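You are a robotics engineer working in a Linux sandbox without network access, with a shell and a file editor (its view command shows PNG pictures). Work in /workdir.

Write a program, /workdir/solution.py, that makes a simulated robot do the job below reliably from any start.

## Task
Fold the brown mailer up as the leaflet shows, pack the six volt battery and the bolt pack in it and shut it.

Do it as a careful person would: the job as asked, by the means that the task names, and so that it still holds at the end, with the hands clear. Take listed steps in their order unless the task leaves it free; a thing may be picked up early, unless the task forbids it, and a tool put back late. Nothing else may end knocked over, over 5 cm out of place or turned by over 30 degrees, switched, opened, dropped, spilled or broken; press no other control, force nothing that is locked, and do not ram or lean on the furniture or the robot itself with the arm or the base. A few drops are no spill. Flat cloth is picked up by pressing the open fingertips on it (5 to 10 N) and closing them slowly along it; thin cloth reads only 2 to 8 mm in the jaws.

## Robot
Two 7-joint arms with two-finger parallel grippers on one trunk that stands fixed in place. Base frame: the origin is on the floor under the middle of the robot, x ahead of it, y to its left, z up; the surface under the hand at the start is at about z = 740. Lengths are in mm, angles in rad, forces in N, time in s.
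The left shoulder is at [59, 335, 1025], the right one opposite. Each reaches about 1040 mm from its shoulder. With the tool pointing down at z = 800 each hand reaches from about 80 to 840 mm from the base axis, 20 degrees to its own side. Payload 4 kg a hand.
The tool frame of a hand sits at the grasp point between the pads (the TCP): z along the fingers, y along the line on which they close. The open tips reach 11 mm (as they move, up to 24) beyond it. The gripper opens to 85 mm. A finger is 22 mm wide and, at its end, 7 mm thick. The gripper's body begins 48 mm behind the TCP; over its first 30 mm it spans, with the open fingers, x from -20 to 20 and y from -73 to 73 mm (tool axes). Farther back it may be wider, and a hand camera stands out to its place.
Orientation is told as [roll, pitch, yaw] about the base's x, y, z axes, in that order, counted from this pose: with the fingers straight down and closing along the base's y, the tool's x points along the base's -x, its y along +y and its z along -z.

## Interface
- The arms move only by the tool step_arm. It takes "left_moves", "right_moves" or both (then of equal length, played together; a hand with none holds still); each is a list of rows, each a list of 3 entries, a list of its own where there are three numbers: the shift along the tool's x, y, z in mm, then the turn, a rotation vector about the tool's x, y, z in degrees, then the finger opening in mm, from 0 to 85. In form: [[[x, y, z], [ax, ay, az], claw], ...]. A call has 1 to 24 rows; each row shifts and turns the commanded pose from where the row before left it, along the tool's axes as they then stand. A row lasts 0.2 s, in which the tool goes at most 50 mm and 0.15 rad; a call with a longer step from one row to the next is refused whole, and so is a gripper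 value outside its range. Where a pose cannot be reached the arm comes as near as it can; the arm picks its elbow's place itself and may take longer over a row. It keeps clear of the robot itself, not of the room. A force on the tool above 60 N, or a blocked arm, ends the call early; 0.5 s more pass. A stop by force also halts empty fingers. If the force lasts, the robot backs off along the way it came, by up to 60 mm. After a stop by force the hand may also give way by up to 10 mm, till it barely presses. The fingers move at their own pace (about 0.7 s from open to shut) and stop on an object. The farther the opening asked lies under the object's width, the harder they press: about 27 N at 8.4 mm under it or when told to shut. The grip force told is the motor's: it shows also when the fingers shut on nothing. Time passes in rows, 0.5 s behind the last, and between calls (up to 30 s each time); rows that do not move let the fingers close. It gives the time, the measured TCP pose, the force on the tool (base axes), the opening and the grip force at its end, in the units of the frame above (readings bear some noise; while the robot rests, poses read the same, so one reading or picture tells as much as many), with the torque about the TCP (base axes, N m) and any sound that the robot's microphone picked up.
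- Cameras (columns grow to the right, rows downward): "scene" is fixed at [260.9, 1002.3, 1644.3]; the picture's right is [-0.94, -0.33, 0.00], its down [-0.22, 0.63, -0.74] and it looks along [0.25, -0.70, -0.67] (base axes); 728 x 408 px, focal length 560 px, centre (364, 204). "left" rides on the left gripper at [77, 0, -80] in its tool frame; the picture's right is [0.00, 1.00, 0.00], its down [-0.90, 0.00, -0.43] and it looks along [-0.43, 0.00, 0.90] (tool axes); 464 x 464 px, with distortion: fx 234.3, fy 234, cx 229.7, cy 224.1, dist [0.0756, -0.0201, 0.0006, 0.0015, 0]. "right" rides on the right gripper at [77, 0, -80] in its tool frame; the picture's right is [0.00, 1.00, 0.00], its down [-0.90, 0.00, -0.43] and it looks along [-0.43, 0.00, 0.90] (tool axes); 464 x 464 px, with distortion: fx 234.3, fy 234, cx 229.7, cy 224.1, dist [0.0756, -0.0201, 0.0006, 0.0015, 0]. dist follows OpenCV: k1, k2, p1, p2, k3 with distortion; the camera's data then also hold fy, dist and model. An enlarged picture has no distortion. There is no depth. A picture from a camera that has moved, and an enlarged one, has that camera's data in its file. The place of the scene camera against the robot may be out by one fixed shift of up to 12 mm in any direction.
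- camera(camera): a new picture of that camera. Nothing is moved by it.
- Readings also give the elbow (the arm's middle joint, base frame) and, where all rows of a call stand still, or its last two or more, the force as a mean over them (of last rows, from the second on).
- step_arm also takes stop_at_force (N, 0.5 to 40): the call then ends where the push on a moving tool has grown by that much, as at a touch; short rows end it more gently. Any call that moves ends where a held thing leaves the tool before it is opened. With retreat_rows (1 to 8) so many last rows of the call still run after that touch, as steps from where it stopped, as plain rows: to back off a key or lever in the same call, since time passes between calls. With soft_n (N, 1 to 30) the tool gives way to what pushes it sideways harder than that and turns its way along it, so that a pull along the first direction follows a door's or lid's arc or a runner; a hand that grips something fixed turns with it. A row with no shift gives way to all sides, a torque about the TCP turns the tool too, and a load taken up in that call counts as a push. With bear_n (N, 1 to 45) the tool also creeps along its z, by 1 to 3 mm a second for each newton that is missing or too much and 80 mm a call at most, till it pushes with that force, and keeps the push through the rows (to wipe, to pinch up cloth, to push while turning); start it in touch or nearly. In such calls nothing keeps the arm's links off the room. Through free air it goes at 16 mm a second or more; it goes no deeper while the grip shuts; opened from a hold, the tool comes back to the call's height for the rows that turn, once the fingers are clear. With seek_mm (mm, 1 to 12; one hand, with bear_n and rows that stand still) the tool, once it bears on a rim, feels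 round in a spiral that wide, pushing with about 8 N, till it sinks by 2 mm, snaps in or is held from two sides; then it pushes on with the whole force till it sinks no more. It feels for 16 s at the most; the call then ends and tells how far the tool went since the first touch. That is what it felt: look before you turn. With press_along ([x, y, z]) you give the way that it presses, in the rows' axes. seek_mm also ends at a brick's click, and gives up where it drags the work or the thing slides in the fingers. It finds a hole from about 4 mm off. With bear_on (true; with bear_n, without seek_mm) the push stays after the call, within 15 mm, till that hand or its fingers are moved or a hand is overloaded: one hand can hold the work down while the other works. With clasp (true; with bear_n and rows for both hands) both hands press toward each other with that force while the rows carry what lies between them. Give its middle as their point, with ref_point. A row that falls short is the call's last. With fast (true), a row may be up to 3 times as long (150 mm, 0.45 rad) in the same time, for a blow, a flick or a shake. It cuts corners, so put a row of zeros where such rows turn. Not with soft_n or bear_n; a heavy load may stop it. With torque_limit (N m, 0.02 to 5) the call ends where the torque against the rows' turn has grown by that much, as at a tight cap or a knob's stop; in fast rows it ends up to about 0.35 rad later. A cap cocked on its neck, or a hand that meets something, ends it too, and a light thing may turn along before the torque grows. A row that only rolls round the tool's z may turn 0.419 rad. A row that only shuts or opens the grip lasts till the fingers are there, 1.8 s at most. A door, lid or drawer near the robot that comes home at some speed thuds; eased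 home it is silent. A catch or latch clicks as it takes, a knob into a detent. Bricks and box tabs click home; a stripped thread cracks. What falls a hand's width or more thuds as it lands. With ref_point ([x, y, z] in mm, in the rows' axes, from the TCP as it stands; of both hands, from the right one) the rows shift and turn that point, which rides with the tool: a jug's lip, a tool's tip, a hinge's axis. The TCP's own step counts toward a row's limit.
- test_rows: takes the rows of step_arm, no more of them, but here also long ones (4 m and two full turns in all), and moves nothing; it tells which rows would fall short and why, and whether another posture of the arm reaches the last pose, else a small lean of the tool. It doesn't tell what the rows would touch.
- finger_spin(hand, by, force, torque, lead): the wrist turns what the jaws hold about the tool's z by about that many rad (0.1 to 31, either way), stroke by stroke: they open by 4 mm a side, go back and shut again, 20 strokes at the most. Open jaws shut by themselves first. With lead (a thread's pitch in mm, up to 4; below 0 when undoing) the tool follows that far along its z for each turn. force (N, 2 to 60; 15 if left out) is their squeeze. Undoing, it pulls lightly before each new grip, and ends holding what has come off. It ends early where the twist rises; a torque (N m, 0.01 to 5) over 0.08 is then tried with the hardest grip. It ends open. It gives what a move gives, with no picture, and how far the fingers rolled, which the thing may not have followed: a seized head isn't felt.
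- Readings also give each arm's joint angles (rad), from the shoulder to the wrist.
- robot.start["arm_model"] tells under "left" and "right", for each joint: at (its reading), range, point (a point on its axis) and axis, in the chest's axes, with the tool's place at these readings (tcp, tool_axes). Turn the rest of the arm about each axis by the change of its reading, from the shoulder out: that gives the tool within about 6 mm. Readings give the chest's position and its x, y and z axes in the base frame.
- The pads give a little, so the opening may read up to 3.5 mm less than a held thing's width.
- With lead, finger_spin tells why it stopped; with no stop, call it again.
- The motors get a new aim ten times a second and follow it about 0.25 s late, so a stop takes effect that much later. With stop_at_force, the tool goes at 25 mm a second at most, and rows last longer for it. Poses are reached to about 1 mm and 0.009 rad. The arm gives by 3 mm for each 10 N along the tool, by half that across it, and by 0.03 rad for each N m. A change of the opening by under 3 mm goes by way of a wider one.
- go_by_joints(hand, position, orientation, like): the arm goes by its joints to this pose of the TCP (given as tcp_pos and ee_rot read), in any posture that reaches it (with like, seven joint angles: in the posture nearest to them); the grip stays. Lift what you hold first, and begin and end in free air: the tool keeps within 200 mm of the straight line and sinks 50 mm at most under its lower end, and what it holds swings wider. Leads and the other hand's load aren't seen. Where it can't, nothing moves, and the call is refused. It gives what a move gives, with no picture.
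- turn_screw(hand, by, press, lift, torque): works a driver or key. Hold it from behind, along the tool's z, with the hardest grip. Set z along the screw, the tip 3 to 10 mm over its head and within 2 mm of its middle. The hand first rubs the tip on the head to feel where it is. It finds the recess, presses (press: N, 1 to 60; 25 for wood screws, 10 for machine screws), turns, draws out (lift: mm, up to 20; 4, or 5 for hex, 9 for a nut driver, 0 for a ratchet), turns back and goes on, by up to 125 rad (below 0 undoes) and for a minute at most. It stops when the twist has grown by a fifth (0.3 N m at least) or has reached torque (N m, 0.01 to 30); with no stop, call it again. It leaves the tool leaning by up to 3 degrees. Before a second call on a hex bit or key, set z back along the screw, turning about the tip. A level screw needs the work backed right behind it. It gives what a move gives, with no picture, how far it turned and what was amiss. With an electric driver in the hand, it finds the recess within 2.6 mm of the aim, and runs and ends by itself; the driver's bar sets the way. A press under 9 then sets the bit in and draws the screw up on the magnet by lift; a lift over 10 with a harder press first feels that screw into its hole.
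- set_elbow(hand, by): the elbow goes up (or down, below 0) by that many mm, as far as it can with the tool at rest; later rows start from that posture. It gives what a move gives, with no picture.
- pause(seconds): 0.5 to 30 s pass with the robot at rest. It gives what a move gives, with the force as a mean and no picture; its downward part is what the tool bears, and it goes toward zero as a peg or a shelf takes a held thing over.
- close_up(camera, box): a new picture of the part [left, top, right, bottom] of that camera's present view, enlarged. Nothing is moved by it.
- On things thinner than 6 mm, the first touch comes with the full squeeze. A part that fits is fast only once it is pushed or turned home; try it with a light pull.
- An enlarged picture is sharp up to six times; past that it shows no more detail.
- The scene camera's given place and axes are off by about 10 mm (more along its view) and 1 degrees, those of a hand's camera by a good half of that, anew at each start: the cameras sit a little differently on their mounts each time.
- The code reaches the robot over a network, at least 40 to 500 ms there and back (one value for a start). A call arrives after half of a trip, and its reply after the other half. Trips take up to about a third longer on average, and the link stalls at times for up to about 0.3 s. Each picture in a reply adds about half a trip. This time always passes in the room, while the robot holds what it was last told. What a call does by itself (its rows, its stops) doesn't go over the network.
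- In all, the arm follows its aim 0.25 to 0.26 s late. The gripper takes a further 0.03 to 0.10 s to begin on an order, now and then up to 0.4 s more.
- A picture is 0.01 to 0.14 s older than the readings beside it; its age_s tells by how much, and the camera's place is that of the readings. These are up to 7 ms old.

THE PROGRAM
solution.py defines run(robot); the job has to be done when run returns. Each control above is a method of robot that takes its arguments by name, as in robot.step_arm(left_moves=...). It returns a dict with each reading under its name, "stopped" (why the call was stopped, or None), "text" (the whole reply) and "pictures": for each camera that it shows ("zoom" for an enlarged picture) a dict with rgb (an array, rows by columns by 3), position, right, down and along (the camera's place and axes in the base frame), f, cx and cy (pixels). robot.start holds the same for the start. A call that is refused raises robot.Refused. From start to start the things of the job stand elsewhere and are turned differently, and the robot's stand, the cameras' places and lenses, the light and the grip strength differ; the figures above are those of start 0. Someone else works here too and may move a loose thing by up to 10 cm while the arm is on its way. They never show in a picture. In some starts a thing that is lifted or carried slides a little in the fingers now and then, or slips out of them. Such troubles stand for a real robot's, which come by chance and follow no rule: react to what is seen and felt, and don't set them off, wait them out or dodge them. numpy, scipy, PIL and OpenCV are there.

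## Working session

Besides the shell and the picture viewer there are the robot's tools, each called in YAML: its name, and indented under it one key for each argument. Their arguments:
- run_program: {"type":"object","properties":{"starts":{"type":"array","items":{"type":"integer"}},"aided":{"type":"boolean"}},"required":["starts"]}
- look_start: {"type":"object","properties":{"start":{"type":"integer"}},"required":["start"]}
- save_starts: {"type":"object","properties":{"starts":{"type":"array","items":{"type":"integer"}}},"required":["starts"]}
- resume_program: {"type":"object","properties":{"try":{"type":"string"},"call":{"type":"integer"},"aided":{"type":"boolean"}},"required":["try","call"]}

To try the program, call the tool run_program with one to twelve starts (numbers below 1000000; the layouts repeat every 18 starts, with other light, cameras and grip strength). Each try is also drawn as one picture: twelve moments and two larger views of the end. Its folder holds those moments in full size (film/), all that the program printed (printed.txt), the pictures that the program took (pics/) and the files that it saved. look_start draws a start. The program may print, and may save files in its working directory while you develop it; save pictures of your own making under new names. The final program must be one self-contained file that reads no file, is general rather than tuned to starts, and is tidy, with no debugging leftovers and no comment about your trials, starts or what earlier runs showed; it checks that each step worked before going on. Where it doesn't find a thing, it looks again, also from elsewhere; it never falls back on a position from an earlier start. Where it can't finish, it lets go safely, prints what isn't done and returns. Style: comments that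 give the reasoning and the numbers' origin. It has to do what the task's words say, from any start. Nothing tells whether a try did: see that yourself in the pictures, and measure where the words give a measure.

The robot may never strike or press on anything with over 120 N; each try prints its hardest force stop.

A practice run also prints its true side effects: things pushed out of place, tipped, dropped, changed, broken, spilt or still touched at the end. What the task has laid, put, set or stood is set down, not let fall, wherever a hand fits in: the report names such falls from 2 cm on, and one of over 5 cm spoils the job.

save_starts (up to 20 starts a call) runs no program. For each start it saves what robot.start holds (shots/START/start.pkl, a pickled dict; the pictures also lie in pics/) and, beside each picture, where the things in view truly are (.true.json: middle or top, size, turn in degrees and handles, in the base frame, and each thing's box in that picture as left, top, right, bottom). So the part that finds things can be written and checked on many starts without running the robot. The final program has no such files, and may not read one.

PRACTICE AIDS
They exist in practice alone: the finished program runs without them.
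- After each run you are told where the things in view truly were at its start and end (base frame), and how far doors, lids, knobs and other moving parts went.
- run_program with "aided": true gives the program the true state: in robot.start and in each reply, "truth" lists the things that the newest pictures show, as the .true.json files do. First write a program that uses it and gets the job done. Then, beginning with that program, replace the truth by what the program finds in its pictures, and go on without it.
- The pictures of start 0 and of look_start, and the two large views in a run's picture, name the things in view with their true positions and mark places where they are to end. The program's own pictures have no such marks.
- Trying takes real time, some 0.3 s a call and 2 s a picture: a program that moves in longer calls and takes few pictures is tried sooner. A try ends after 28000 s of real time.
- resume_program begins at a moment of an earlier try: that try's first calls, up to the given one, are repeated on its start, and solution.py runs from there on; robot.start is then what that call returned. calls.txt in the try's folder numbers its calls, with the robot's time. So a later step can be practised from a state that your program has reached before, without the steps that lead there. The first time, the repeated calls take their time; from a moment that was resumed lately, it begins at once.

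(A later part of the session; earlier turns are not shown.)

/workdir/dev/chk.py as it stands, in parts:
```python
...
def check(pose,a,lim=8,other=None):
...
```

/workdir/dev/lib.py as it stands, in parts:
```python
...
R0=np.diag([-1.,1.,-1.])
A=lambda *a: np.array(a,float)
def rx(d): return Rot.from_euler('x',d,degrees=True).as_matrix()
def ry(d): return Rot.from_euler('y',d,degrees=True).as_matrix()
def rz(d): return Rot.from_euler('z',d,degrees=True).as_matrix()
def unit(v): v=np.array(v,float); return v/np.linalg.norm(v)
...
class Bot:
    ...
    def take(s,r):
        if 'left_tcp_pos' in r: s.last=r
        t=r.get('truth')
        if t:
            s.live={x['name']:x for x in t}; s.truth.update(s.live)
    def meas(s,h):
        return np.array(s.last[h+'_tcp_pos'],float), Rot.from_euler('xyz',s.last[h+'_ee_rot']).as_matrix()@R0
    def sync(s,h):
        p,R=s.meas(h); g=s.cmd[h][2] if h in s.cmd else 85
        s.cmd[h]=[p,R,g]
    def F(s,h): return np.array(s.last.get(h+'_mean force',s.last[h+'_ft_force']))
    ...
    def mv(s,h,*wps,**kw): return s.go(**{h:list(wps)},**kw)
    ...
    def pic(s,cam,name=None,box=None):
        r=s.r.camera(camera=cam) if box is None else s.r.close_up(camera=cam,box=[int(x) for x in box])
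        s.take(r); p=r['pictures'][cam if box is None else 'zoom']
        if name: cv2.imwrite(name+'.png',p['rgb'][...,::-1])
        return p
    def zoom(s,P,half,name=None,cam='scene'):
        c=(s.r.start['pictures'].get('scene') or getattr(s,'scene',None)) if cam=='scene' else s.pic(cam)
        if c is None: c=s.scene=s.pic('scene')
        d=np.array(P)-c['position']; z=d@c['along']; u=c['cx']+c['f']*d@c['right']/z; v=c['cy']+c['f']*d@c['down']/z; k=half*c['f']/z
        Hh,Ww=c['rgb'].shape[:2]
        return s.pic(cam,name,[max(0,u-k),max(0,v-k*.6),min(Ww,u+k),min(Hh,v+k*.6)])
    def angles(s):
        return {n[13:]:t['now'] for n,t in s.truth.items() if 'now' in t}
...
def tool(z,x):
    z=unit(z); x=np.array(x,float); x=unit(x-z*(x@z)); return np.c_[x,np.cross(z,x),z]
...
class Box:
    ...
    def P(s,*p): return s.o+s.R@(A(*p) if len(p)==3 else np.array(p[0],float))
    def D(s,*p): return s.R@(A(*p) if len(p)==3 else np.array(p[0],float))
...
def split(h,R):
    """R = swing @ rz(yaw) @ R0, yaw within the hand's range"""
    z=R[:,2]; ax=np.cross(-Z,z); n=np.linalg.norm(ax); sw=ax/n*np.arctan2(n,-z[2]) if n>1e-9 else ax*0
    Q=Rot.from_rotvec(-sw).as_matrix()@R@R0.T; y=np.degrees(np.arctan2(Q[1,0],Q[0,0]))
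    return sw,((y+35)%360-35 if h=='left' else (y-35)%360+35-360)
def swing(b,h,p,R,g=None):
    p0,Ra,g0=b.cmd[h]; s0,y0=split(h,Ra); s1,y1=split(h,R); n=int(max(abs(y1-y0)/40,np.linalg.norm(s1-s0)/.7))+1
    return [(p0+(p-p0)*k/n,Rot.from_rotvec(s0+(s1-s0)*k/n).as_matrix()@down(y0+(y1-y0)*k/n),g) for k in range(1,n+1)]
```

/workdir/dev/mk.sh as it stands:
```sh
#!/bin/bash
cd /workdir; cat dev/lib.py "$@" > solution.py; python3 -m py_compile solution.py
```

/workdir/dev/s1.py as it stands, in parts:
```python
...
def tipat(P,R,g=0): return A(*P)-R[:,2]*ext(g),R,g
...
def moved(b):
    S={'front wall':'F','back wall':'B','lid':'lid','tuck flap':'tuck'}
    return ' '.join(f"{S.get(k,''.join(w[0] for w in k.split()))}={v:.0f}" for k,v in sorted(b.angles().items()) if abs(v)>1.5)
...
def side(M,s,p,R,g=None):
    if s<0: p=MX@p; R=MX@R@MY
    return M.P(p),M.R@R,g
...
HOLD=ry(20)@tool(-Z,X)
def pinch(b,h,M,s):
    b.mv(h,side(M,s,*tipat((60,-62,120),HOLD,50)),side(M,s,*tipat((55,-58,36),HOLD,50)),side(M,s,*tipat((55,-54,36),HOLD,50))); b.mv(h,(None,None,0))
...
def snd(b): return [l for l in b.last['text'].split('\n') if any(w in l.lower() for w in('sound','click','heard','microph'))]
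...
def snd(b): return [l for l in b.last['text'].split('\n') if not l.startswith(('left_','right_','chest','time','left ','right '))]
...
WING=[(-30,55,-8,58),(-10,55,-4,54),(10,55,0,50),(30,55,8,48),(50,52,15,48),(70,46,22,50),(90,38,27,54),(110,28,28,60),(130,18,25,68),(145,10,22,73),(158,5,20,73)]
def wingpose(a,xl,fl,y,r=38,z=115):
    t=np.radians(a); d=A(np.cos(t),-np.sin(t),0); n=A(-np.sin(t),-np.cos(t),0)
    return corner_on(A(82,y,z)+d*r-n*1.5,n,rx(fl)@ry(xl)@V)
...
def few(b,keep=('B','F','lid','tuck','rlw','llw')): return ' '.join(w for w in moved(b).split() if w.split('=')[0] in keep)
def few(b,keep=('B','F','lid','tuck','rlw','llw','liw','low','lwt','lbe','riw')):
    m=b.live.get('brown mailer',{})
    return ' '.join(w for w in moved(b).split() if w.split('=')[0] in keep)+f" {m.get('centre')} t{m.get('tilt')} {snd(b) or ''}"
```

resume_program:
  try: "025_start14"
  call: 145
  aided: true

```text
start 14: the program ran to its end; ended at 313 s after 18 calls; force stops 0; side effects: post box left dust is still touched; post box right side is still touched; post box right inner is still touched; picture: runs/027_start14/film.png
truly, at the start (base frame, mm): brown mailer middle [422.0, 74.0, 741.0], turned -173.0 degrees; six volt battery middle [314.0, 368.0, 752.0], turned 53.0 degrees; brown mailer inside top [422.0, 70.0, 743.0], turned -173.0 degrees; bolt pack middle [382.0, -329.0, 749.0], turned -57.0 degrees; brown mailer left lid wing middle [549.0, -86.0, 741.0], turned to 0.0 degrees (shut 90.0, open 0.0); brown mailer left front ear middle [525.0, 174.0, 741.0], turned to -0.0 degrees (shut 90.0, open 0.0); brown mailer lid middle [443.0, -99.0, 741.0], turned to -0.0 degrees (shut 90.0, open 0.0); brown mailer tuck flap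 middle [452.0, -181.0, 741.0], turned to -0.0 degrees (shut 90.0, open 0.0); brown mailer front wall middle [411.0, 161.0, 741.0], turned to 0.0 degrees (shut 90.0, open 0.0); brown mailer left back ear middle [545.0, 2.0, 741.0], turned to 0.0 degrees (shut 90.0, open 0.0); brown mailer back wall middle [432.0, -13.0, 741.0], turned to -0.0 degrees (shut 90.0, open 0.0); brown mailer left outer wall middle [548.0, 89.0, 741.0], turned to -0.0 degrees (shut 90.0, open 0.0); brown mailer left wall top middle [585.0, 94.0, 741.0], turned to 0.0 degrees (shut 90.0, open 0.0); brown mailer right lid wing middle [336.0, -112.0, 741.0], turned to 0.0 degrees (shut 90.0, open 0.0); brown mailer left inner wall middle [622.0, 98.0, 741.0], turned to 0.0 degrees (shut 90.0, open 0.0); brown mailer right front ear middle [298.0, 147.0, 741.0], turned to -0.0 degrees (shut 90.0, open 0.0)
truly, at the end (base frame, mm): brown mailer middle [477.0, 3.0, 743.0], turned -90.0 degrees; six volt battery middle [314.0, 368.0, 752.0], turned 53.0 degrees; brown mailer inside top [481.0, 3.0, 744.0], turned -90.0 degrees; bolt pack middle [382.0, -329.0, 749.0], turned -57.0 degrees; brown mailer right wall top middle [477.0, -87.0, 809.0], turned to 93.8 degrees (shut 90.0, open 0.0); brown mailer right outer wall middle [477.0, -90.0, 776.0], turned to 90.3 degrees (shut 90.0, open 0.0); brown mailer right inner wall middle [477.0, -84.0, 776.0], turned to 86.6 degrees (shut 90.0, open 0.0); brown mailer left lid wing middle [538.0, 59.0, 864.0], turned to 163.3 degrees (shut 90.0, open 0.0); brown mailer right front ear middle [447.0, -87.0, 774.0], turned to 89.8 degrees (shut 90.0, open 0.0); brown mailer right back ear middle [510.0, -87.0, 776.0], turned to 89.9 degrees (shut 90.0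, open 0.0); brown mailer lid middle [545.0, 1.0, 862.0], turned to -4.0 degrees (shut 90.0, open 0.0); brown mailer left inner wall middle [477.0, 103.0, 811.0], turned to 64.2 degrees (shut 90.0, open 0.0); brown mailer tuck flap middle [558.0, 0.0, 944.0], turned to 0.1 degrees (shut 90.0, open 0.0); brown mailer front wall middle [423.0, 3.0, 777.0], turned to 89.3 degrees (shut 90.0, open 0.0); brown mailer right lid wing middle [545.0, -106.0, 861.0], turned to 1.2 degrees (shut 90.0, open 0.0); brown mailer left back ear middle [510.0, 93.0, 779.0], turned to 89.5 degrees (shut 90.0, open 0.0)
truly, parts that move: brown mailer left lid wing turns from 90 (shut) to 0 (open) degrees: 0 at the start, 0 to 163.3 on the way, 163.3 at the end; brown mailer left front ear turns from 90 (shut) to 0 (open) degrees: -0 at the start, -0 to 89.5 on the way, 89.5 at the end; brown mailer lid turns from 90 (shut) to 0 (open) degrees: -0 at the start, -4.1 to -0 on the way, -4 at the end; brown mailer tuck flap turns from 90 (shut) to 0 (open) degrees: -0 at the start, -0 to 0.1 on the way, 0.1 at the end; brown mailer front wall turns from 90 (shut) to 0 (open) degrees: 0 at the start, 0 to 89.3 on the way, 89.3 at the end; brown mailer left back ear turns from 90 (shut) to 0 (open) degrees: 0 at the start, 0 to 89.5 on the way, 89.5 at the end; brown mailer back wall turns from 90 (shut) to 0 (open) degrees: -0 at the start, -0 to 91.1 on the way, 91.1 at the end; brown mailer left outer wall turns from 90 (shut) to 0 (open) degrees: -0 at the start, -0 to 89.9 on the way, 51.5 at the end
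B=86 F=89 liw=109 lwt=69 riw=88 [477.0, 3.0, 742.0] t0 ['taken'] 9.4 [-1.8  0.8 27.2]
B=86 F=89 liw=109 lwt=69 riw=88 [477.0, 3.0, 742.0] t0  [-2.   1.3 27.9]
B=86 F=89 liw=109 lwt=69 riw=88 [477.0, 3.0, 742.0] t0  [-2.2  0.5 28. ]
B=86 F=89 liw=109 low=90 lwt=69 riw=88 [477.0, 3.0, 742.0] t0  [-2.3 -0.1 26.9]
-10 B=86 F=89 liw=109 low=90 lwt=69 riw=88 [477.0, 3.0, 742.0] t0  [-0.7  0.6 -0.1] [-2.4  1.2 27.1]
10 B=90 F=89 liw=64 llw=8 low=63 lwt=52 riw=88 [477.0, 3.0, 742.0] t0  [ 1.6  0.4 -0.2] [-1.8  1.  26.8]
30 B=91 F=89 liw=64 llw=23 low=52 lwt=52 riw=87 [476.0, 4.0, 742.0] t0  [2.4 0.4 0.2] [-1.2  1.6 27.6]
50 B=91 F=89 liw=64 llw=45 low=52 lwt=53 riw=87 [476.0, 4.0, 742.0] t0  [2.2 0.5 0.4] [-2.2  0.4 26.7]
70 B=91 F=89 liw=64 llw=63 low=52 lwt=53 riw=87 [476.0, 4.0, 743.0] t1  [ 1.8 -0.1 -0.1] [-2.1 -0.8 28.5]
90 B=91 F=89 liw=64 llw=87 low=52 lwt=53 riw=87 [476.0, 4.0, 743.0] t1  [-0.3  1.   0.5] [-1.6  0.4 27.7]
110 B=91 F=89 lbe=90 liw=64 llw=109 low=52 lwt=53 riw=87 [476.0, 3.0, 743.0] t1  [-1.   3.4  0.7] [-1.3 -0.1 27.4]
130 B=91 F=89 lbe=90 liw=64 llw=142 low=52 lwt=53 lid=-2 riw=87 [477.0, 3.0, 744.0] t1  [ 0.   2.  -0.1] [-1.3 -0.7 28.2]
145 B=91 F=89 lbe=90 liw=64 llw=155 low=52 lwt=53 lid=-4 riw=87 [477.0, 3.0, 743.0] t1  [-1.4  1.5 -0.1] [-1.4  0.9 27.2]
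158 B=91 F=89 lbe=90 liw=64 llw=163 low=52 lwt=53 lid=-4 riw=87 [477.0, 3.0, 743.0] t1  [-1.   1.1  1. ] [-1.1  1.  28. ]
```

```bash
cd /workdir; cat > dev/r.py <<'E'
def run(robot):
    b=Bot(robot); b.cmd['left'][2]=0; b.cmd['right'][2]=0; b.pic('scene'); M=Box(b); print(M,few(b))
    h='left';s=-1
    b.mv(h,side(M,s,*tipat((90,0,110),V,40)),side(M,s,*tipat((90,0,40),V,40))); b.pic('left','l0'); print(few(b))
    def pr(t): print(t,{k[18:]:v for k,v in b.angles().items() if 0},[b.angles()[k] for k in('left outer wall','left wall top','left inner wall')],b.live.get('brown mailer',{}).get('centre'),b.F(h),b.F('right'),b.last[h+'_finger_gap'],b.last[h+'_grip_force'],snd(b))
    b.pic('scene')
    b.mv(h,side(M,s,*tipat((90,0,40),V,0))); pr('shut')
    for z in (37,34,31,28,25,22):
        b.mv(h,side(M,s,*tipat((90,0,z),V,0))); pr(z)
        if snd(b): break
    b.mv(h,(None,None,40)); pr('open'); b.mv(h,(b.cmd[h][0]+Z*90,))
    b.mv(h,side(M,s,*tipat((90,0,100),V,0)),side(M,s,*tipat((90,0,76),V,0)))
    b.mv(h,(None,),hold=5,bear_n=20); pr(20)
    b.mv(h,(b.cmd[h][0]+Z*70,)); pr('end')
E
dev/mk.sh dev/s1.py dev/r.py
```

```text
(no output)
```

resume_program:
  try: "025_start14"
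  call: 145
  aided: true

```text
start 14: the program ran to its end; ended at 313 s after 16 calls; force stops 0; side effects: post box right side is still touched; post box right inner is still touched; picture: runs/028_start14/film.png
truly, at the start (base frame, mm): brown mailer middle [422.0, 74.0, 741.0], turned -173.0 degrees; six volt battery middle [314.0, 368.0, 752.0], turned 53.0 degrees; brown mailer inside top [422.0, 70.0, 743.0], turned -173.0 degrees; bolt pack middle [382.0, -329.0, 749.0], turned -57.0 degrees; brown mailer left lid wing middle [549.0, -86.0, 741.0], turned to 0.0 degrees (shut 90.0, open 0.0); brown mailer left front ear middle [525.0, 174.0, 741.0], turned to -0.0 degrees (shut 90.0, open 0.0); brown mailer lid middle [443.0, -99.0, 741.0], turned to -0.0 degrees (shut 90.0, open 0.0); brown mailer tuck flap middle [452.0, -181.0, 741.0], turned to -0.0 degrees (shut 90.0, open 0.0); brown mailer front wall middle [411.0, 161.0, 741.0], turned to 0.0 degrees (shut 90.0, open 0.0); brown mailer left back ear middle [545.0, 2.0, 741.0], turned to 0.0 degrees (shut 90.0, open 0.0); brown mailer back wall middle [432.0, -13.0, 741.0], turned to -0.0 degrees (shut 90.0, open 0.0); brown mailer left outer wall middle [548.0, 89.0, 741.0], turned to -0.0 degrees (shut 90.0, open 0.0); brown mailer left wall top middle [585.0, 94.0, 741.0], turned to 0.0 degrees (shut 90.0, open 0.0); brown mailer right lid wing middle [336.0, -112.0, 741.0], turned to 0.0 degrees (shut 90.0, open 0.0); brown mailer left inner wall middle [622.0, 98.0, 741.0], turned to 0.0 degrees (shut 90.0, open 0.0); brown mailer right front ear middle [298.0, 147.0, 741.0], turned to -0.0 degrees (shut 90.0, open 0.0)
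truly, at the end (base frame, mm): brown mailer middle [477.0, 3.0, 742.0], turned -90.0 degrees; six volt battery middle [314.0, 368.0, 752.0], turned 53.0 degrees; brown mailer inside top [481.0, 3.0, 743.0], turned -90.0 degrees; bolt pack middle [382.0, -329.0, 749.0], turned -57.0 degrees; brown mailer right wall top middle [477.0, -87.0, 809.0], turned to 93.4 degrees (shut 90.0, open 0.0); brown mailer right outer wall middle [477.0, -90.0, 776.0], turned to 90.0 degrees (shut 90.0, open 0.0); brown mailer right inner wall middle [477.0, -84.0, 776.0], turned to 87.1 degrees (shut 90.0, open 0.0); brown mailer right front ear middle [447.0, -87.0, 774.0], turned to 89.5 degrees (shut 90.0, open 0.0); brown mailer left lid wing middle [540.0, 110.0, 862.0], turned to 0.0 degrees (shut 90.0, open 0.0); brown mailer left wall top middle [477.0, 93.0, 811.0], turned to 84.8 degrees (shut 90.0, open 0.0); brown mailer right lid wing middle [540.0, -105.0, 861.0], turned to 1.2 degrees (shut 90.0, open 0.0); brown mailer front wall middle [423.0, 3.0, 776.0], turned to 89.3 degrees (shut 90.0, open 0.0); brown mailer back wall middle [533.0, 3.0, 776.0], turned to 86.3 degrees (shut 90.0, open 0.0); brown mailer lid middle [540.0, 2.0, 862.0], turned to -1.3 degrees (shut 90.0, open 0.0); brown mailer left inner wall middle [477.0, 90.0, 778.0], turned to 95.2 degrees (shut 90.0, open 0.0); brown mailer left outer wall middle [477.0, 96.0, 777.0], turned to 89.7 degrees (shut 90.0, open 0.0)
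truly, parts that move: brown mailer left lid wing turns from 90 (shut) to 0 (open) degrees: 0 at the start, 0 to 0 on the way, 0 at the end; brown mailer left front ear turns from 90 (shut) to 0 (open) degrees: -0 at the start, -0 to 90.1 on the way, 90.1 at the end; brown mailer lid turns from 90 (shut) to 0 (open) degrees: -0 at the start, -1.3 to -0 on the way, -1.3 at the end; brown mailer tuck flap turns from 90 (shut) to 0 (open) degrees: -0 at the start, -0 to -0 on the way, -0 at the end; brown mailer front wall turns from 90 (shut) to 0 (open) degrees: 0 at the start, 0 to 89.3 on the way, 89.3 at the end; brown mailer left back ear turns from 90 (shut) to 0 (open) degrees: 0 at the start, 0 to 0 on the way, 0 at the end; brown mailer back wall turns from 90 (shut) to 0 (open) degrees: -0 at the start, -0 to 86.3 on the way, 86.3 at the end; brown mailer left outer wall turns from 90 (shut) to 0 (open) degrees: -0 at the start, -0 to 90.4 on the way, 89.7 at the end
M(477.0,3.1,-90.0) B=86 F=89 liw=109 lwt=69 riw=88 [477.0, 3.0, 742.0] t0 ['taken']
B=86 F=89 liw=109 low=90 lwt=69 riw=88 [477.0, 3.0, 742.0] t0 
shut {} [90.0, 70.4, 109.7] [477.0, 3.0, 742.0] [-0.4  0.3 -0.1] [-2.1  0.  27.9] 9.9 30.3 []
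37 {} [90.3, 70.7, 109.4] [477.0, 3.0, 742.0] [-1.2  3.2  1.1] [-2.3  1.4 28. ] 9.0 29.8 []
34 {} [90.3, 70.8, 109.3] [477.0, 3.0, 741.0] [-2.6  3.9  7.6] [-1.8  0.6 26. ] 9.0 29.4 []
31 {} [90.3, 70.8, 109.2] [477.0, 3.0, 741.0] [-5.3  5.5 13.6] [-2.3  1.4 26.7] 9.0 29.7 []
28 {} [90.3, 70.9, 109.1] [477.0, 3.0, 741.0] [-5.6  7.6 21. ] [-1.6 -0.2 29.1] 9.0 29.6 []
25 {} [90.3, 71.1, 108.9] [477.0, 3.0, 741.0] [-5.9  8.4 25.7] [-1.2 -0.1 27.1] 9.0 29.3 []
22 {} [90.4, 71.6, 108.5] [477.0, 3.0, 741.0] [-8.3  9.5 33.6] [-1.1  0.1 26.7] 9.0 30.1 []
open {} [89.8, 74.5, 104.7] [477.0, 3.0, 742.0] [ 0.1  0.2 -0.1] [-1.2  0.7 27.2] 40.3 0.1 []
20 {} [90.4, 85.0, 95.2] [477.0, 3.0, 741.0] [-2.6  1.7 14.2] [-0.9  0.8 27.7] 0.2 19.9 ['heard: click, click']
end {} [89.7, 84.8, 95.2] [477.0, 3.0, 742.0] [ 0.3  0.6 -0.5] [-0.6 -0.1 28.2] 0.2 22.2 []
```

```bash
cd /workdir; cat >> dev/s1.py <<'E'
def few(b,keep=('B','F','lid','tuck','rlw','llw','liw','riw')):
    m=b.live.get('brown mailer',{}); live={''.join(w[0] for w in n[13:].split()) for n in b.live}|{'B','F','lid','tuck'}
    return ' '.join(w+('' if w.split('=')[0] in live else '?') for w in moved(b).split() if w.split('=')[0] in keep)+f" {m.get('centre')} y{m.get('yaw')} t{m.get('tilt')} {[x for x in snd(b) if x!='taken'] or ''}"
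def wing(b,h,s):
    M=Box(b); P=[wingpose(*q) for q in WING]; p,R,g=P[0]
    b.mv(h,side(M,s,A(215,0,170),R,0),side(M,s,p-R[:,2]*70,R,0),side(M,s,*P[0]))
    for k in (1,4,8):
        b.mv(h,*[side(M,s,*q) for q in P[k:k+3+(k==4)]],v=20); print(few(b),b.F(h))
    b.take(b.r.pause(seconds=4)); print(few(b))
    p,R,g=P[-1]
    b.mv(h,side(M,s,A(25,20,p[2]+5),R),side(M,s,A(20,-50,220),V)); b.pic('scene'); print(few(b),Box(b))
E
cat > dev/r.py <<'E'
def run(robot):
    b=Bot(robot); b.cmd['left'][2]=0; b.cmd['right'][2]=0; b.pic('scene'); M=Box(b); print(few(b))
    wing(b,'left',-1)
    M=Box(b)
    b.mv('right',(None,None,45)); b.sync('right'); b.mv('right',(b.cmd['right'][0]+Z*90,),side(M,1,A(215,0,190),V,0))
    b.mv('left',*swing(b,'left',*side(M,-1,*tipat((60,-62,140),HOLD,50))))
    pinch(b,'left',M,-1); o='left'
    b.mv(o,(None,),hold=4,bear_n=25,bear_on=True,press_along=(b.cmd[o][1].T@-Z).tolist()); b.pic('scene'); print(few(b),Box(b))
    wing(b,'right',1); b.pic('right'); b.pic('scene','done'); print(few(b),Box(b))
E
dev/mk.sh dev/s1.py dev/r.py; tail -1 runs/028_start14/calls.txt
```

```text
161 312.9 s step_arm
```

resume_program:
  try: "028_start14"
  call: 161
  aided: true

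```text
start 14: the program ran to its end; ended at 362 s after 25 calls; force stops 0; side effects: post box front is still touched; post box left dust is still touched; picture: runs/029_start14/film.png
truly, at the start (base frame, mm): brown mailer middle [422.0, 74.0, 741.0], turned -173.0 degrees; six volt battery middle [314.0, 368.0, 752.0], turned 53.0 degrees; brown mailer inside top [422.0, 70.0, 743.0], turned -173.0 degrees; bolt pack middle [382.0, -329.0, 749.0], turned -57.0 degrees; brown mailer left lid wing middle [549.0, -86.0, 741.0], turned to 0.0 degrees (shut 90.0, open 0.0); brown mailer left front ear middle [525.0, 174.0, 741.0], turned to -0.0 degrees (shut 90.0, open 0.0); brown mailer lid middle [443.0, -99.0, 741.0], turned to -0.0 degrees (shut 90.0, open 0.0); brown mailer tuck flap middle [452.0, -181.0, 741.0], turned to -0.0 degrees (shut 90.0, open 0.0); brown mailer front wall middle [411.0, 161.0, 741.0], turned to 0.0 degrees (shut 90.0, open 0.0); brown mailer left back ear middle [545.0, 2.0, 741.0], turned to 0.0 degrees (shut 90.0, open 0.0); brown mailer back wall middle [432.0, -13.0, 741.0], turned to -0.0 degrees (shut 90.0, open 0.0); brown mailer left outer wall middle [548.0, 89.0, 741.0], turned to -0.0 degrees (shut 90.0, open 0.0); brown mailer left wall top middle [585.0, 94.0, 741.0], turned to 0.0 degrees (shut 90.0, open 0.0); brown mailer right lid wing middle [336.0, -112.0, 741.0], turned to 0.0 degrees (shut 90.0, open 0.0); brown mailer left inner wall middle [622.0, 98.0, 741.0], turned to 0.0 degrees (shut 90.0, open 0.0); brown mailer right front ear middle [298.0, 147.0, 741.0], turned to -0.0 degrees (shut 90.0, open 0.0)
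truly, at the end (base frame, mm): brown mailer middle [478.0, 5.0, 742.0], turned -90.0 degrees; six volt battery middle [314.0, 368.0, 752.0], turned 53.0 degrees; brown mailer inside top [482.0, 5.0, 743.0], turned -90.0 degrees; bolt pack middle [382.0, -329.0, 749.0], turned -57.0 degrees; brown mailer left front ear middle [447.0, 95.0, 774.0], turned to 89.5 degrees (shut 90.0, open 0.0); brown mailer front wall middle [424.0, 4.0, 775.0], turned to 90.1 degrees (shut 90.0, open 0.0); brown mailer left inner wall middle [477.0, 91.0, 777.0], turned to 95.2 degrees (shut 90.0, open 0.0); brown mailer left wall top middle [477.0, 95.0, 810.0], turned to 84.1 degrees (shut 90.0, open 0.0); brown mailer left outer wall middle [477.0, 98.0, 776.0], turned to 89.6 degrees (shut 90.0, open 0.0); brown mailer tuck flap middle [536.0, 5.0, 945.0], turned to 0.1 degrees (shut 90.0, open 0.0); brown mailer left lid wing middle [509.0, 80.0, 863.0], turned to 106.5 degrees (shut 90.0, open 0.0); brown mailer back wall middle [532.0, 5.0, 776.0], turned to 89.5 degrees (shut 90.0, open 0.0); brown mailer right lid wing middle [509.0, -73.0, 863.0], turned to 100.2 degrees (shut 90.0, open 0.0); brown mailer lid middle [534.0, 5.0, 862.0], turned to -1.6 degrees (shut 90.0, open 0.0); brown mailer right inner wall middle [478.0, -82.0, 776.0], turned to 87.5 degrees (shut 90.0, open 0.0); brown mailer right wall top middle [478.0, -86.0, 810.0], turned to 91.9 degrees (shut 90.0, open 0.0)
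truly, parts that move: brown mailer left lid wing turns from 90 (shut) to 0 (open) degrees: 0 at the start, 0 to 172 on the way, 106.5 at the end; brown mailer left front ear turns from 90 (shut) to 0 (open) degrees: -0 at the start, -0 to 90.1 on the way, 89.5 at the end; brown mailer lid turns from 90 (shut) to 0 (open) degrees: -0 at the start, -6 to 0.6 on the way, -1.6 at the end; brown mailer tuck flap turns from 90 (shut) to 0 (open) degrees: -0 at the start, -0 to 0.1 on the way, 0.1 at the end; brown mailer front wall turns from 90 (shut) to 0 (open) degrees: 0 at the start, 0 to 91.1 on the way, 90.1 at the end; brown mailer left back ear turns from 90 (shut) to 0 (open) degrees: 0 at the start, 0 to 0 on the way, 0 at the end; brown mailer back wall turns from 90 (shut) to 0 (open) degrees: -0 at the start, -0 to 91.1 on the way, 89.5 at the end; brown mailer left outer wall turns from 90 (shut) to 0 (open) degrees: -0 at the start, -0 to 90.4 on the way, 89.6 at the end
B=86 F=89 liw=95 riw=87 [477.0, 3.0, 742.0] y-90.0 t0 
B=91 F=89 liw=95 llw=20 riw=87 [476.0, 3.0, 742.0] y-89.0 t0  [ 2.  -0.2 -0.9]
B=91 F=89 liw=95 llw=106 riw=87 [477.0, 3.0, 743.0] y-89.0 t1  [ 0.   2.3 -0.7]
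B=91 F=89 liw=95 llw=172 lid=-6 riw=86 [477.0, 3.0, 743.0] y-90.0 t1  [-2.2  1.  -0.4]
B=91 F=89 liw=95 llw=172 lid=-5 riw=86 [478.0, 3.0, 742.0] y-90.0 t0 
B=89 F=89 liw=95? llw=100 riw=86 [478.0, 3.0, 742.0] y-90.0 t0  M(478.0,3.1,-90.0)
B=89 F=90 liw=95 llw=107 riw=88 [476.0, 4.0, 742.0] y-91.0 t0  M(476.0,4.4,-90.6)
B=91 F=91 liw=95 llw=111 riw=88 rlw=17 [476.0, 4.0, 743.0] y-91.0 t2  [2.3 1.5 0.4]
B=91 F=91 liw=95 llw=109 riw=88 rlw=108 [476.0, 4.0, 742.0] y-90.0 t1  [ 0.6 -2.4 -0.6]
B=91 F=90 liw=95 llw=106 lid=-5 riw=88 rlw=172 [477.0, 5.0, 742.0] y-90.0 t0  [-1.1 -1.4  0.7]
B=91 F=90 liw=95 llw=106 lid=-5 riw=88 rlw=172 [478.0, 5.0, 742.0] y-90.0 t0 
B=90 F=90 liw=95 llw=106 lid=-2 riw=88 rlw=100 [478.0, 5.0, 742.0] y-90.0 t0  M(477.8,4.7,-89.8)
B=90 F=90 liw=95 llw=106 lid=-2 riw=88 rlw=100 [478.0, 5.0, 742.0] y-90.0 t0  M(477.8,4.7,-89.8)
```

```bash
cd /workdir; cat > tmp/c.py <<'E'
import sys; sys.path.insert(0,'dev')
from chk import *
exec(open('dev/s1.py').read())
base=dict(F=89,B=86,rfe=90,rbe=90,lfe=90,lbe=90,row=90,low=90,rwt=90,lwt=90,riw=90,liw=90)
print('pack')
for lean in (0,10,15,20):
  for x,z in ((50,12),(50,16),(52,20),(52,26)):
    R=ry(-lean)@V
    print(lean,x,z,check(tipat((x,0,z),R,46),dict(base,lid=-2),8))
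print('batt')
for lid in (-2,-8,-15):
  for lean in (0,4,8):
    for y,z in ((4,22),(8,20),(4,28),(10,24)):
      R=rx(lean)@tool(-Z,-X)
      print(lid,lean,y,z,check(tipat((-22,y,z),R,55),dict(base,lid=lid),6))
E
python3 tmp/c.py
```

```text
pack
0 50 12 block/lid=7.3 link-/rfe=0.0 link-/rbe=0.0 link-/row=0.0 link-/rwt=0.7 pad-/riw=4.4 link-/riw=0.0
0 50 16 block/lid=7.7 link-/rfe=0.2 link-/rbe=0.0 link-/row=0.0 link-/rwt=0.0 pad-/riw=4.4 link-/riw=0.0
0 52 20 pad-/rfe=6.0 link-/rfe=1.1 pad-/rbe=6.0 link-/rbe=1.0 link-/row=0.0 link-/rwt=0.0 pad-/riw=2.4 link-/riw=0.0
0 52 26 pad-/rfe=6.0 link-/rfe=5.5 pad-/rbe=6.0 link-/rbe=5.5 link-/row=0.0 pad-/rwt=6.0 link-/rwt=0.0 pad-/riw=2.4 link-/riw=0.0
10 50 12 pad+/base=3.7 block/lid=6.7 link-/rfe=5.2 link-/rbe=4.9 link-/row=0.0 link-/rwt=0.0 pad-/riw=4.9 link-/riw=0.0 pad+/table=6.7
10 50 16 pad+/base=7.7 block/lid=7.1 link-/row=0.0 link-/rwt=0.0 pad-/riw=4.9 link-/riw=0.0
10 52 20 block/lid=7.6 pad-/rfe=6.5 pad-/rbe=6.5 link-/row=2.3 link-/rwt=0.0 pad-/riw=2.9 link-/riw=0.0
10 52 26 pad-/rfe=6.5 pad-/rbe=6.5 link-/row=7.5 link-/rwt=3.5 pad-/riw=2.9 link-/riw=4.0
15 50 12 pad+/base=1.1 block/lid=6.4 link-/row=3.2 link-/rwt=0.0 pad-/riw=5.4 link-/riw=0.0 pad+/table=4.1
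15 50 16 pad+/base=5.1 block/lid=6.8 link-/row=5.7 link-/rwt=1.1 pad-/riw=5.4 link-/riw=1.5
15 52 20 block/lid=7.2 pad-/rfe=7.0 pad-/rbe=7.0 link-/row=7.5 link-/rwt=3.3 pad-/riw=3.4 link-/riw=3.7
15 52 26 block/lid=7.8 pad-/rfe=7.0 pad-/rbe=7.0 pad-/riw=3.4
20 50 12 pad+/base=0.0 block/lid=5.9 link-/rwt=4.4 pad-/riw=6.2 link-/riw=3.7 pad+/table=1.6
20 50 16 pad+/base=2.6 block/lid=6.4 link-/rwt=6.5 pad-/riw=6.2 link-/riw=6.7 pad+/table=5.6
20 52 20 pad+/base=6.6 block/lid=6.8 pad-/rfe=7.8 pad-/rbe=7.8 pad-/riw=4.2
20 52 26 block/lid=7.4 pad-/rfe=7.8 pad-/rbe=7.8 pad-/riw=4.2
batt
-2 0 4 22 link-/F=0.0 link+/B=0.0 link+/lid=0.0
-2 0 8 20 link-/F=2.8 link+/B=0.0 link+/lid=0.0
-2 0 4 28 link-/F=4.5 link+/B=3.1 link+/lid=0.0
-2 0 10 24 link-/F=5.9 link+/B=0.0 link+/lid=0.0
-2 4 4 22 link-/F=0.0 link+/B=2.1 link+/lid=0.0
-2 4 8 20 link-/F=0.0 link+/B=0.0 link+/lid=0.0
-2 4 4 28 link-/F=0.0 link+/lid=0.0
-2 4 10 24 link-/F=1.6 link+/B=1.6 link+/lid=0.0
-2 8 4 22 link-/F=0.0 link+/lid=2.8
-2 8 8 20 link-/F=0.0 link+/B=3.2 link+/lid=0.0
-2 8 4 28 link-/F=0.0 link+/lid=3.4
-2 8 10 24 link-/F=0.0 link+/B=5.8 link+/lid=0.0
-8 0 4 22 link-/F=0.0 link+/B=0.0 link+/lid=0.0
-8 0 8 20 link-/F=2.8 link+/B=0.0 link+/lid=0.0
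-8 0 4 28 link-/F=4.5 link+/B=3.1 link+/lid=0.0
-8 0 10 24 link-/F=5.9 link+/B=0.0 link+/lid=0.0
-8 4 4 22 link-/F=0.0 link+/B=2.1 link+/lid=0.0
-8 4 8 20 link-/F=0.0 link+/B=0.0 link+/lid=0.0
-8 4 4 28 link-/F=0.0 link+/lid=0.5
-8 4 10 24 link-/F=1.6 link+/B=1.6 link+/lid=0.0
-8 8 4 22 link-/F=0.0 link+/lid=3.8
-8 8 8 20 link-/F=0.0 link+/B=3.2 link+/lid=0.0
-8 8 4 28 link-/F=0.0 link+/lid=5.0
-8 8 10 24 link-/F=0.0 link+/B=5.8 link+/lid=0.0
-15 0 4 22 link-/F=0.0 link+/B=0.0 link+/lid=0.0
-15 0 8 20 link-/F=2.8 link+/B=0.0 link+/lid=0.0
-15 0 4 28 link-/F=4.5 link+/B=3.1 link+/lid=0.0
-15 0 10 24 link-/F=5.9 link+/B=0.0 link+/lid=0.0
-15 4 4 22 link-/F=0.0 link+/B=2.1 link+/lid=0.0
-15 4 8 20 link-/F=0.0 link+/B=0.0 link+/lid=0.0
-15 4 4 28 link-/F=0.0 link+/lid=1.8
-15 4 10 24 link-/F=1.6 link+/B=1.6 link+/lid=0.0
-15 8 4 22 link-/F=0.0 link+/lid=4.6
-15 8 8 20 link-/F=0.0 link+/B=3.2 link+/lid=0.2
-15 8 4 28 link-/F=0.0
-15 8 10 24 link-/F=0.0 link+/B=5.8 link+/lid=0.0
```

```bash
cd /workdir; cat >> dev/s1.py <<'E'
def pack(b,h,name,w,hh,x,y,lean):
    b.pic('scene'); t=b.truth[name]; c=A(*t['centre']); yaw=t['yaw']
    yaw=(yaw+30)%180-30 if h=='left' else (yaw-30)%180+30-180
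    R=rz(yaw)@ry(-8)@R0; tip=A(c[0],c[1],740+6)
    b.mv(h,*swing(b,h,*tipat(tip+Z*170,R,85))); b.mv(h,tipat(tip+Z*60,R,w+25)); f0=b.r.pause(seconds=1); b.take(f0); f0=b.F(h)
    b.mv(h,tipat(tip,R,w)[:2]); b.mv(h,(None,None,0)); print(b.last[h+'_finger_gap'])
    b.mv(h,(b.cmd[h][0]+Z*150,)); b.take(b.r.pause(seconds=1.5)); print('weight',b.F(h)-f0)
    b.pic('scene'); M=Box(b); R=ry(lean)@rx(8)@V
    z=3+6+abs(np.sin(np.radians(lean)))*w/2
    b.mv(h,*swing(b,h,*side(M,1,*tipat((x,y-20,130),R,w)[:2]))); b.mv(h,side(M,1,*tipat((x,y,90),R,w)[:2]),side(M,1,*tipat((x,y,z+8),R,w)[:2]),v=25); print(b.F(h)-f0,few(b))
    b.mv(h,side(M,1,*tipat((x,y,z-4),R,w)[:2]),v=5,stop_at_force=3); print(M.R.T@(b.meas(h)[0]-M.o),few(b))
    b.mv(h,(None,None,w+7)); b.sync(h); p,R,g=b.cmd[h]; b.mv(h,(p-R[:,2]*150,)); b.pic(h,name[:4]); print(few(b),{k:(M.R.T@(A(*v['centre'])-M.o),v['yaw']) for k,v in b.live.items() if k in('bolt pack','six volt battery')})
E
cat > dev/r.py <<'E'
def run(robot):
    b=Bot(robot); b.cmd['left'][2]=0; b.cmd['right'][2]=0; b.pic('scene'); M=Box(b); print(few(b))
    b.mv('right',(None,None,45)); b.sync('right'); b.mv('right',(b.cmd['right'][0]+Z*90,),side(M,1,A(260,0,190),V,85))
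    pack(b,'left','six volt battery',50,24,-25,4,5)
    b.mv('left',side(M,-1,A(260,0,190),V,0))
    pack(b,'right','bolt pack',40,18,42,4,-14)
    b.mv('right',side(M,1,A(260,0,190),V,0)); b.pic('scene','done')
E
dev/mk.sh dev/s1.py dev/r.py
```

```text
(no output)
```

resume_program:
  try: "028_start14"
  call: 161
  aided: true

```text
start 14: the program ran to its end; ended at 366 s after 36 calls; force stops 0; side effects: none; picture: runs/030_start14/film.png
truly, at the start (base frame, mm): brown mailer middle [422.0, 74.0, 741.0], turned -173.0 degrees; six volt battery middle [314.0, 368.0, 752.0], turned 53.0 degrees; brown mailer inside top [422.0, 70.0, 743.0], turned -173.0 degrees; bolt pack middle [382.0, -329.0, 749.0], turned -57.0 degrees; brown mailer left lid wing middle [549.0, -86.0, 741.0], turned to 0.0 degrees (shut 90.0, open 0.0); brown mailer left front ear middle [525.0, 174.0, 741.0], turned to -0.0 degrees (shut 90.0, open 0.0); brown mailer lid middle [443.0, -99.0, 741.0], turned to -0.0 degrees (shut 90.0, open 0.0); brown mailer tuck flap middle [452.0, -181.0, 741.0], turned to -0.0 degrees (shut 90.0, open 0.0); brown mailer front wall middle [411.0, 161.0, 741.0], turned to 0.0 degrees (shut 90.0, open 0.0); brown mailer left back ear middle [545.0, 2.0, 741.0], turned to 0.0 degrees (shut 90.0, open 0.0); brown mailer back wall middle [432.0, -13.0, 741.0], turned to -0.0 degrees (shut 90.0, open 0.0); brown mailer left outer wall middle [548.0, 89.0, 741.0], turned to -0.0 degrees (shut 90.0, open 0.0); brown mailer left wall top middle [585.0, 94.0, 741.0], turned to 0.0 degrees (shut 90.0, open 0.0); brown mailer right lid wing middle [336.0, -112.0, 741.0], turned to 0.0 degrees (shut 90.0, open 0.0); brown mailer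 left inner wall middle [622.0, 98.0, 741.0], turned to 0.0 degrees (shut 90.0, open 0.0); brown mailer right front ear middle [298.0, 147.0, 741.0], turned to -0.0 degrees (shut 90.0, open 0.0)
truly, at the end (base frame, mm): brown mailer middle [477.0, 2.0, 741.0], turned -90.0 degrees; six volt battery middle [478.0, 29.0, 755.0], turned 0.0 degrees; brown mailer inside top [481.0, 2.0, 743.0], turned -90.0 degrees; bolt pack middle [481.0, -39.0, 752.0], turned 1.0 degrees; brown mailer right lid wing middle [539.0, -106.0, 861.0], turned to 1.2 degrees (shut 90.0, open 0.0); brown mailer left lid wing middle [540.0, 109.0, 861.0], turned to 0.0 degrees (shut 90.0, open 0.0); brown mailer right wall top middle [477.0, -89.0, 809.0], turned to 91.1 degrees (shut 90.0, open 0.0); brown mailer left wall top middle [477.0, 92.0, 810.0], turned to 84.3 degrees (shut 90.0, open 0.0); brown mailer right outer wall middle [477.0, -92.0, 776.0], turned to 89.6 degrees (shut 90.0, open 0.0); brown mailer right inner wall middle [477.0, -85.0, 776.0], turned to 88.3 degrees (shut 90.0, open 0.0); brown mailer left outer wall middle [477.0, 95.0, 776.0], turned to 89.6 degrees (shut 90.0, open 0.0); brown mailer left inner wall middle [477.0, 88.0, 777.0], turned to 95.2 degrees (shut 90.0, open 0.0); brown mailer tuck flap middle [547.0, 2.0, 944.0], turned to 0.1 degrees (shut 90.0, open 0.0); brown mailer lid middle [540.0, 2.0, 862.0], turned to -1.3 degrees (shut 90.0, open 0.0); brown mailer front wall middle [422.0, 2.0, 775.0], turned to 89.3 degrees (shut 90.0, open 0.0); brown mailer back wall middle [533.0, 2.0, 776.0], turned to 86.3 degrees (shut 90.0, open 0.0)
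truly, parts that move: brown mailer left lid wing turns from 90 (shut) to 0 (open) degrees: 0 at the start, 0 to 0 on the way, 0 at the end; brown mailer left front ear turns from 90 (shut) to 0 (open) degrees: -0 at the start, -0 to 89.7 on the way, 89.7 at the end; brown mailer lid turns from 90 (shut) to 0 (open) degrees: -0 at the start, -1.3 to -0 on the way, -1.3 at the end; brown mailer tuck flap turns from 90 (shut) to 0 (open) degrees: -0 at the start, -0 to 0.1 on the way, 0.1 at the end; brown mailer front wall turns from 90 (shut) to 0 (open) degrees: 0 at the start, 0 to 89.3 on the way, 89.3 at the end; brown mailer left back ear turns from 90 (shut) to 0 (open) degrees: 0 at the start, 0 to 0 on the way, 0 at the end; brown mailer back wall turns from 90 (shut) to 0 (open) degrees: -0 at the start, -0 to 86.3 on the way, 86.3 at the end; brown mailer left outer wall turns from 90 (shut) to 0 (open) degrees: -0 at the start, -0 to 89.6 on the way, 89.6 at the end
B=86 F=89 liw=95 riw=87 [477.0, 3.0, 742.0] y-90.0 t0 
49.9
weight [-0.1  0.3 -2.7]
[-1.2  0.1 -2.4] B=86 F=89 liw=95 riw=88 [477.0, 2.0, 741.0] y-90.0 t0 
STOP stopped in row 3 (left hand): the force on the tool changed by as much as was asked; the c
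[-22.5   0.5  34.9] B=86 F=89 liw=95 riw=88 [477.0, 2.0, 741.0] y-90.0 t0 ["stopped in row 3 (left hand): the force on the tool changed by as much as was asked; the commanded pose now lies on the row's line, as far along as the tool got"]
B=86 F=89 liw=95 riw=88 [477.0, 2.0, 741.0] y-90.0 t0  {'six volt battery': (array([-24.2,   1. ,  15. ]), 0.0), 'bolt pack': (array([330.8, -95. ,   9. ]), -57.0)}
40.1
weight [-0.1  0.3 -0.2]
[-0.6 -0.7 -0.2] B=86 F=89 liw=95 riw=88 [477.0, 2.0, 741.0] y-90.0 t0 
STOP stopped in row 3 (right hand): the force on the tool changed by as much as was asked; the 
[35.   1.2 34. ] B=86 F=89 liw=95 riw=88 [477.0, 2.0, 741.0] y-90.0 t0 ["stopped in row 3 (right hand): the force on the tool changed by as much as was asked; the commanded pose now lies on the row's line, as far along as the tool got"]
B=86 F=89 liw=95 riw=88 [477.0, 2.0, 741.0] y-90.0 t0  {'six volt battery': (array([-27.3,   1. ,  15. ]), 0.0), 'bolt pack': (array([40.7,  4. , 12. ]), 1.0)}
```

```bash
cd /workdir; cat >> dev/s1.py <<'E'
WING=[(-30,55,-8,58),(-10,55,-4,54),(10,55,0,50),(30,55,8,48),(50,52,15,48),(70,46,22,50),(90,38,27,53),(110,28,28,56),(130,18,25,60),(145,10,22,62),(154,5,20,62)]
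def holdside(b,h,M,s,N=20):
    R=rx(30)@V; p=tipat((90,-17,38),R,10)[0]
    b.mv(h,side(M,s,p-R[:,2]*90,R,40),side(M,s,p,R,40)); b.mv(h,(None,None,0))
    b.mv(h,(None,),hold=4,bear_n=N,bear_on=True,press_along=(b.cmd[h][1].T@-Z).tolist())
def letgo(b,h,g=40):
    b.mv(h,(None,None,g)); b.sync(h); p,R,g=b.cmd[h]; b.mv(h,(p-R[:,2]*90,))
HG=A(0,54,69.5)
def lidpt(th,s,off=0): return HG+rx(th)@A(0,off,s)
def tuckpt(th,ph,d,off=0): return lidpt(th,105)+rx(th+ph)@A(0,off,d)
def tuckgrip(th,ph,x=58,g=0): return tipat(tuckpt(th,ph,35)+X*x,rx(th+ph)@tool(-X,-Z),g)
def astride(th,ph,s1=60,d2=38,x=-10,more=0):
    P1=lidpt(th,s1,1.5); P2=tuckpt(th,ph,d2,1.5); e=unit(P1-P2); g=np.linalg.norm(P1-P2)+more
    return tipat((P1+P2)/2+X*x,rx(np.degrees(np.arctan2(e[2],e[1])))@tool(-Z,X),g)
def shut(b):
    M=Box(b); h='right'; o='left'; S=lambda q: side(M,1,*q)
    p,R,g=tuckgrip(0,0,58,45)
    b.mv(h,*swing(b,h,*S((p+X*90,R,g)))); b.mv(h,S((p,R,g))); b.mv(h,S(tuckgrip(0,0))); b.pic('scene'); print(few(b),b.F(h))
    for ph in (30,60,90,103): b.mv(h,*[S(tuckgrip(0,a)) for a in np.linspace(ph-25,ph,4)]); print(ph,few(b),b.F(h))
    letgo(b,o); b.mv(o,side(M,-1,A(200,-80,260),V))
    b.pic('scene')
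    for th in (15,30,42,50): b.mv(h,*[S(tuckgrip(a,103)) for a in np.linspace(th-8,th,3)]); print(th,few(b),b.F(h))
    b.zoom(M.P(0,0,70),160,'z1')
    p,R,g=astride(50,103,more=14); b.mv(o,*swing(b,o,*S((p+Z*110,R,g)))); b.mv(o,S((p,R,g)),S(astride(50,103,more=3))); print(few(b),b.F(o))
    b.mv(h,(None,None,14)); b.mv(h,(b.cmd[h][0]+M.D(60,0,0),)); b.pic(h,'r1'); print('free',few(b),b.F(o))
    for th,ph in ((50,110),(50,115),(55,115),(60,115),(65,113)):
        b.mv(o,S(astride(th,ph))); print(th,ph,few(b),b.F(o),b.last[o+'_finger_gap'])
    b.pic(h,'r2'); b.mv(h,(b.cmd[h][0]+M.D(100,0,60),))
    for th,s1 in ((66,70),(75,78),(84,80),(90,80)):
        R=tool(-Z,X); b.mv(o,S(tipat(lidpt(th,s1,1.5)+A(-10,-35,0),R,70)),v=15); print(th,few(b),b.F(o))
    b.mv(o,(None,),hold=5,bear_n=12); print(few(b),b.F(o)); b.take(b.r.pause(seconds=10))
    b.sync(o); b.mv(o,(b.cmd[o][0]+Z*20,),v=5); print(few(b)); b.mv(o,(b.cmd[o][0]+Z*100,),side(M,-1,A(250,0,260),R)); b.pic('scene'); print(few(b)); b.take(b.r.pause(seconds=10)); print(few(b)); b.zoom(M.P(0,0,70),160,'z2')
E
cat > dev/r.py <<'E'
def run(robot):
    b=Bot(robot); b.cmd['left'][2]=0; b.cmd['right'][2]=0; b.pic('scene'); M=Box(b); print(few(b))
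    holdside(b,'right',M,1); wing(b,'left',-1); letgo(b,'right'); b.mv('right',side(M,1,A(215,0,190),V,0))
    M=Box(b); b.mv('left',side(M,-1,A(90,-80,220),V)); holdside(b,'left',M,-1); wing(b,'right',1); b.mv('right',side(M,1,A(215,-30,250),V,0)); b.pic('scene'); print(b.n)
    shut(b)
E
dev/mk.sh dev/s1.py dev/r.py; tail -1 runs/030_start14/calls.txt
```

```text
197 366.2 s camera
```

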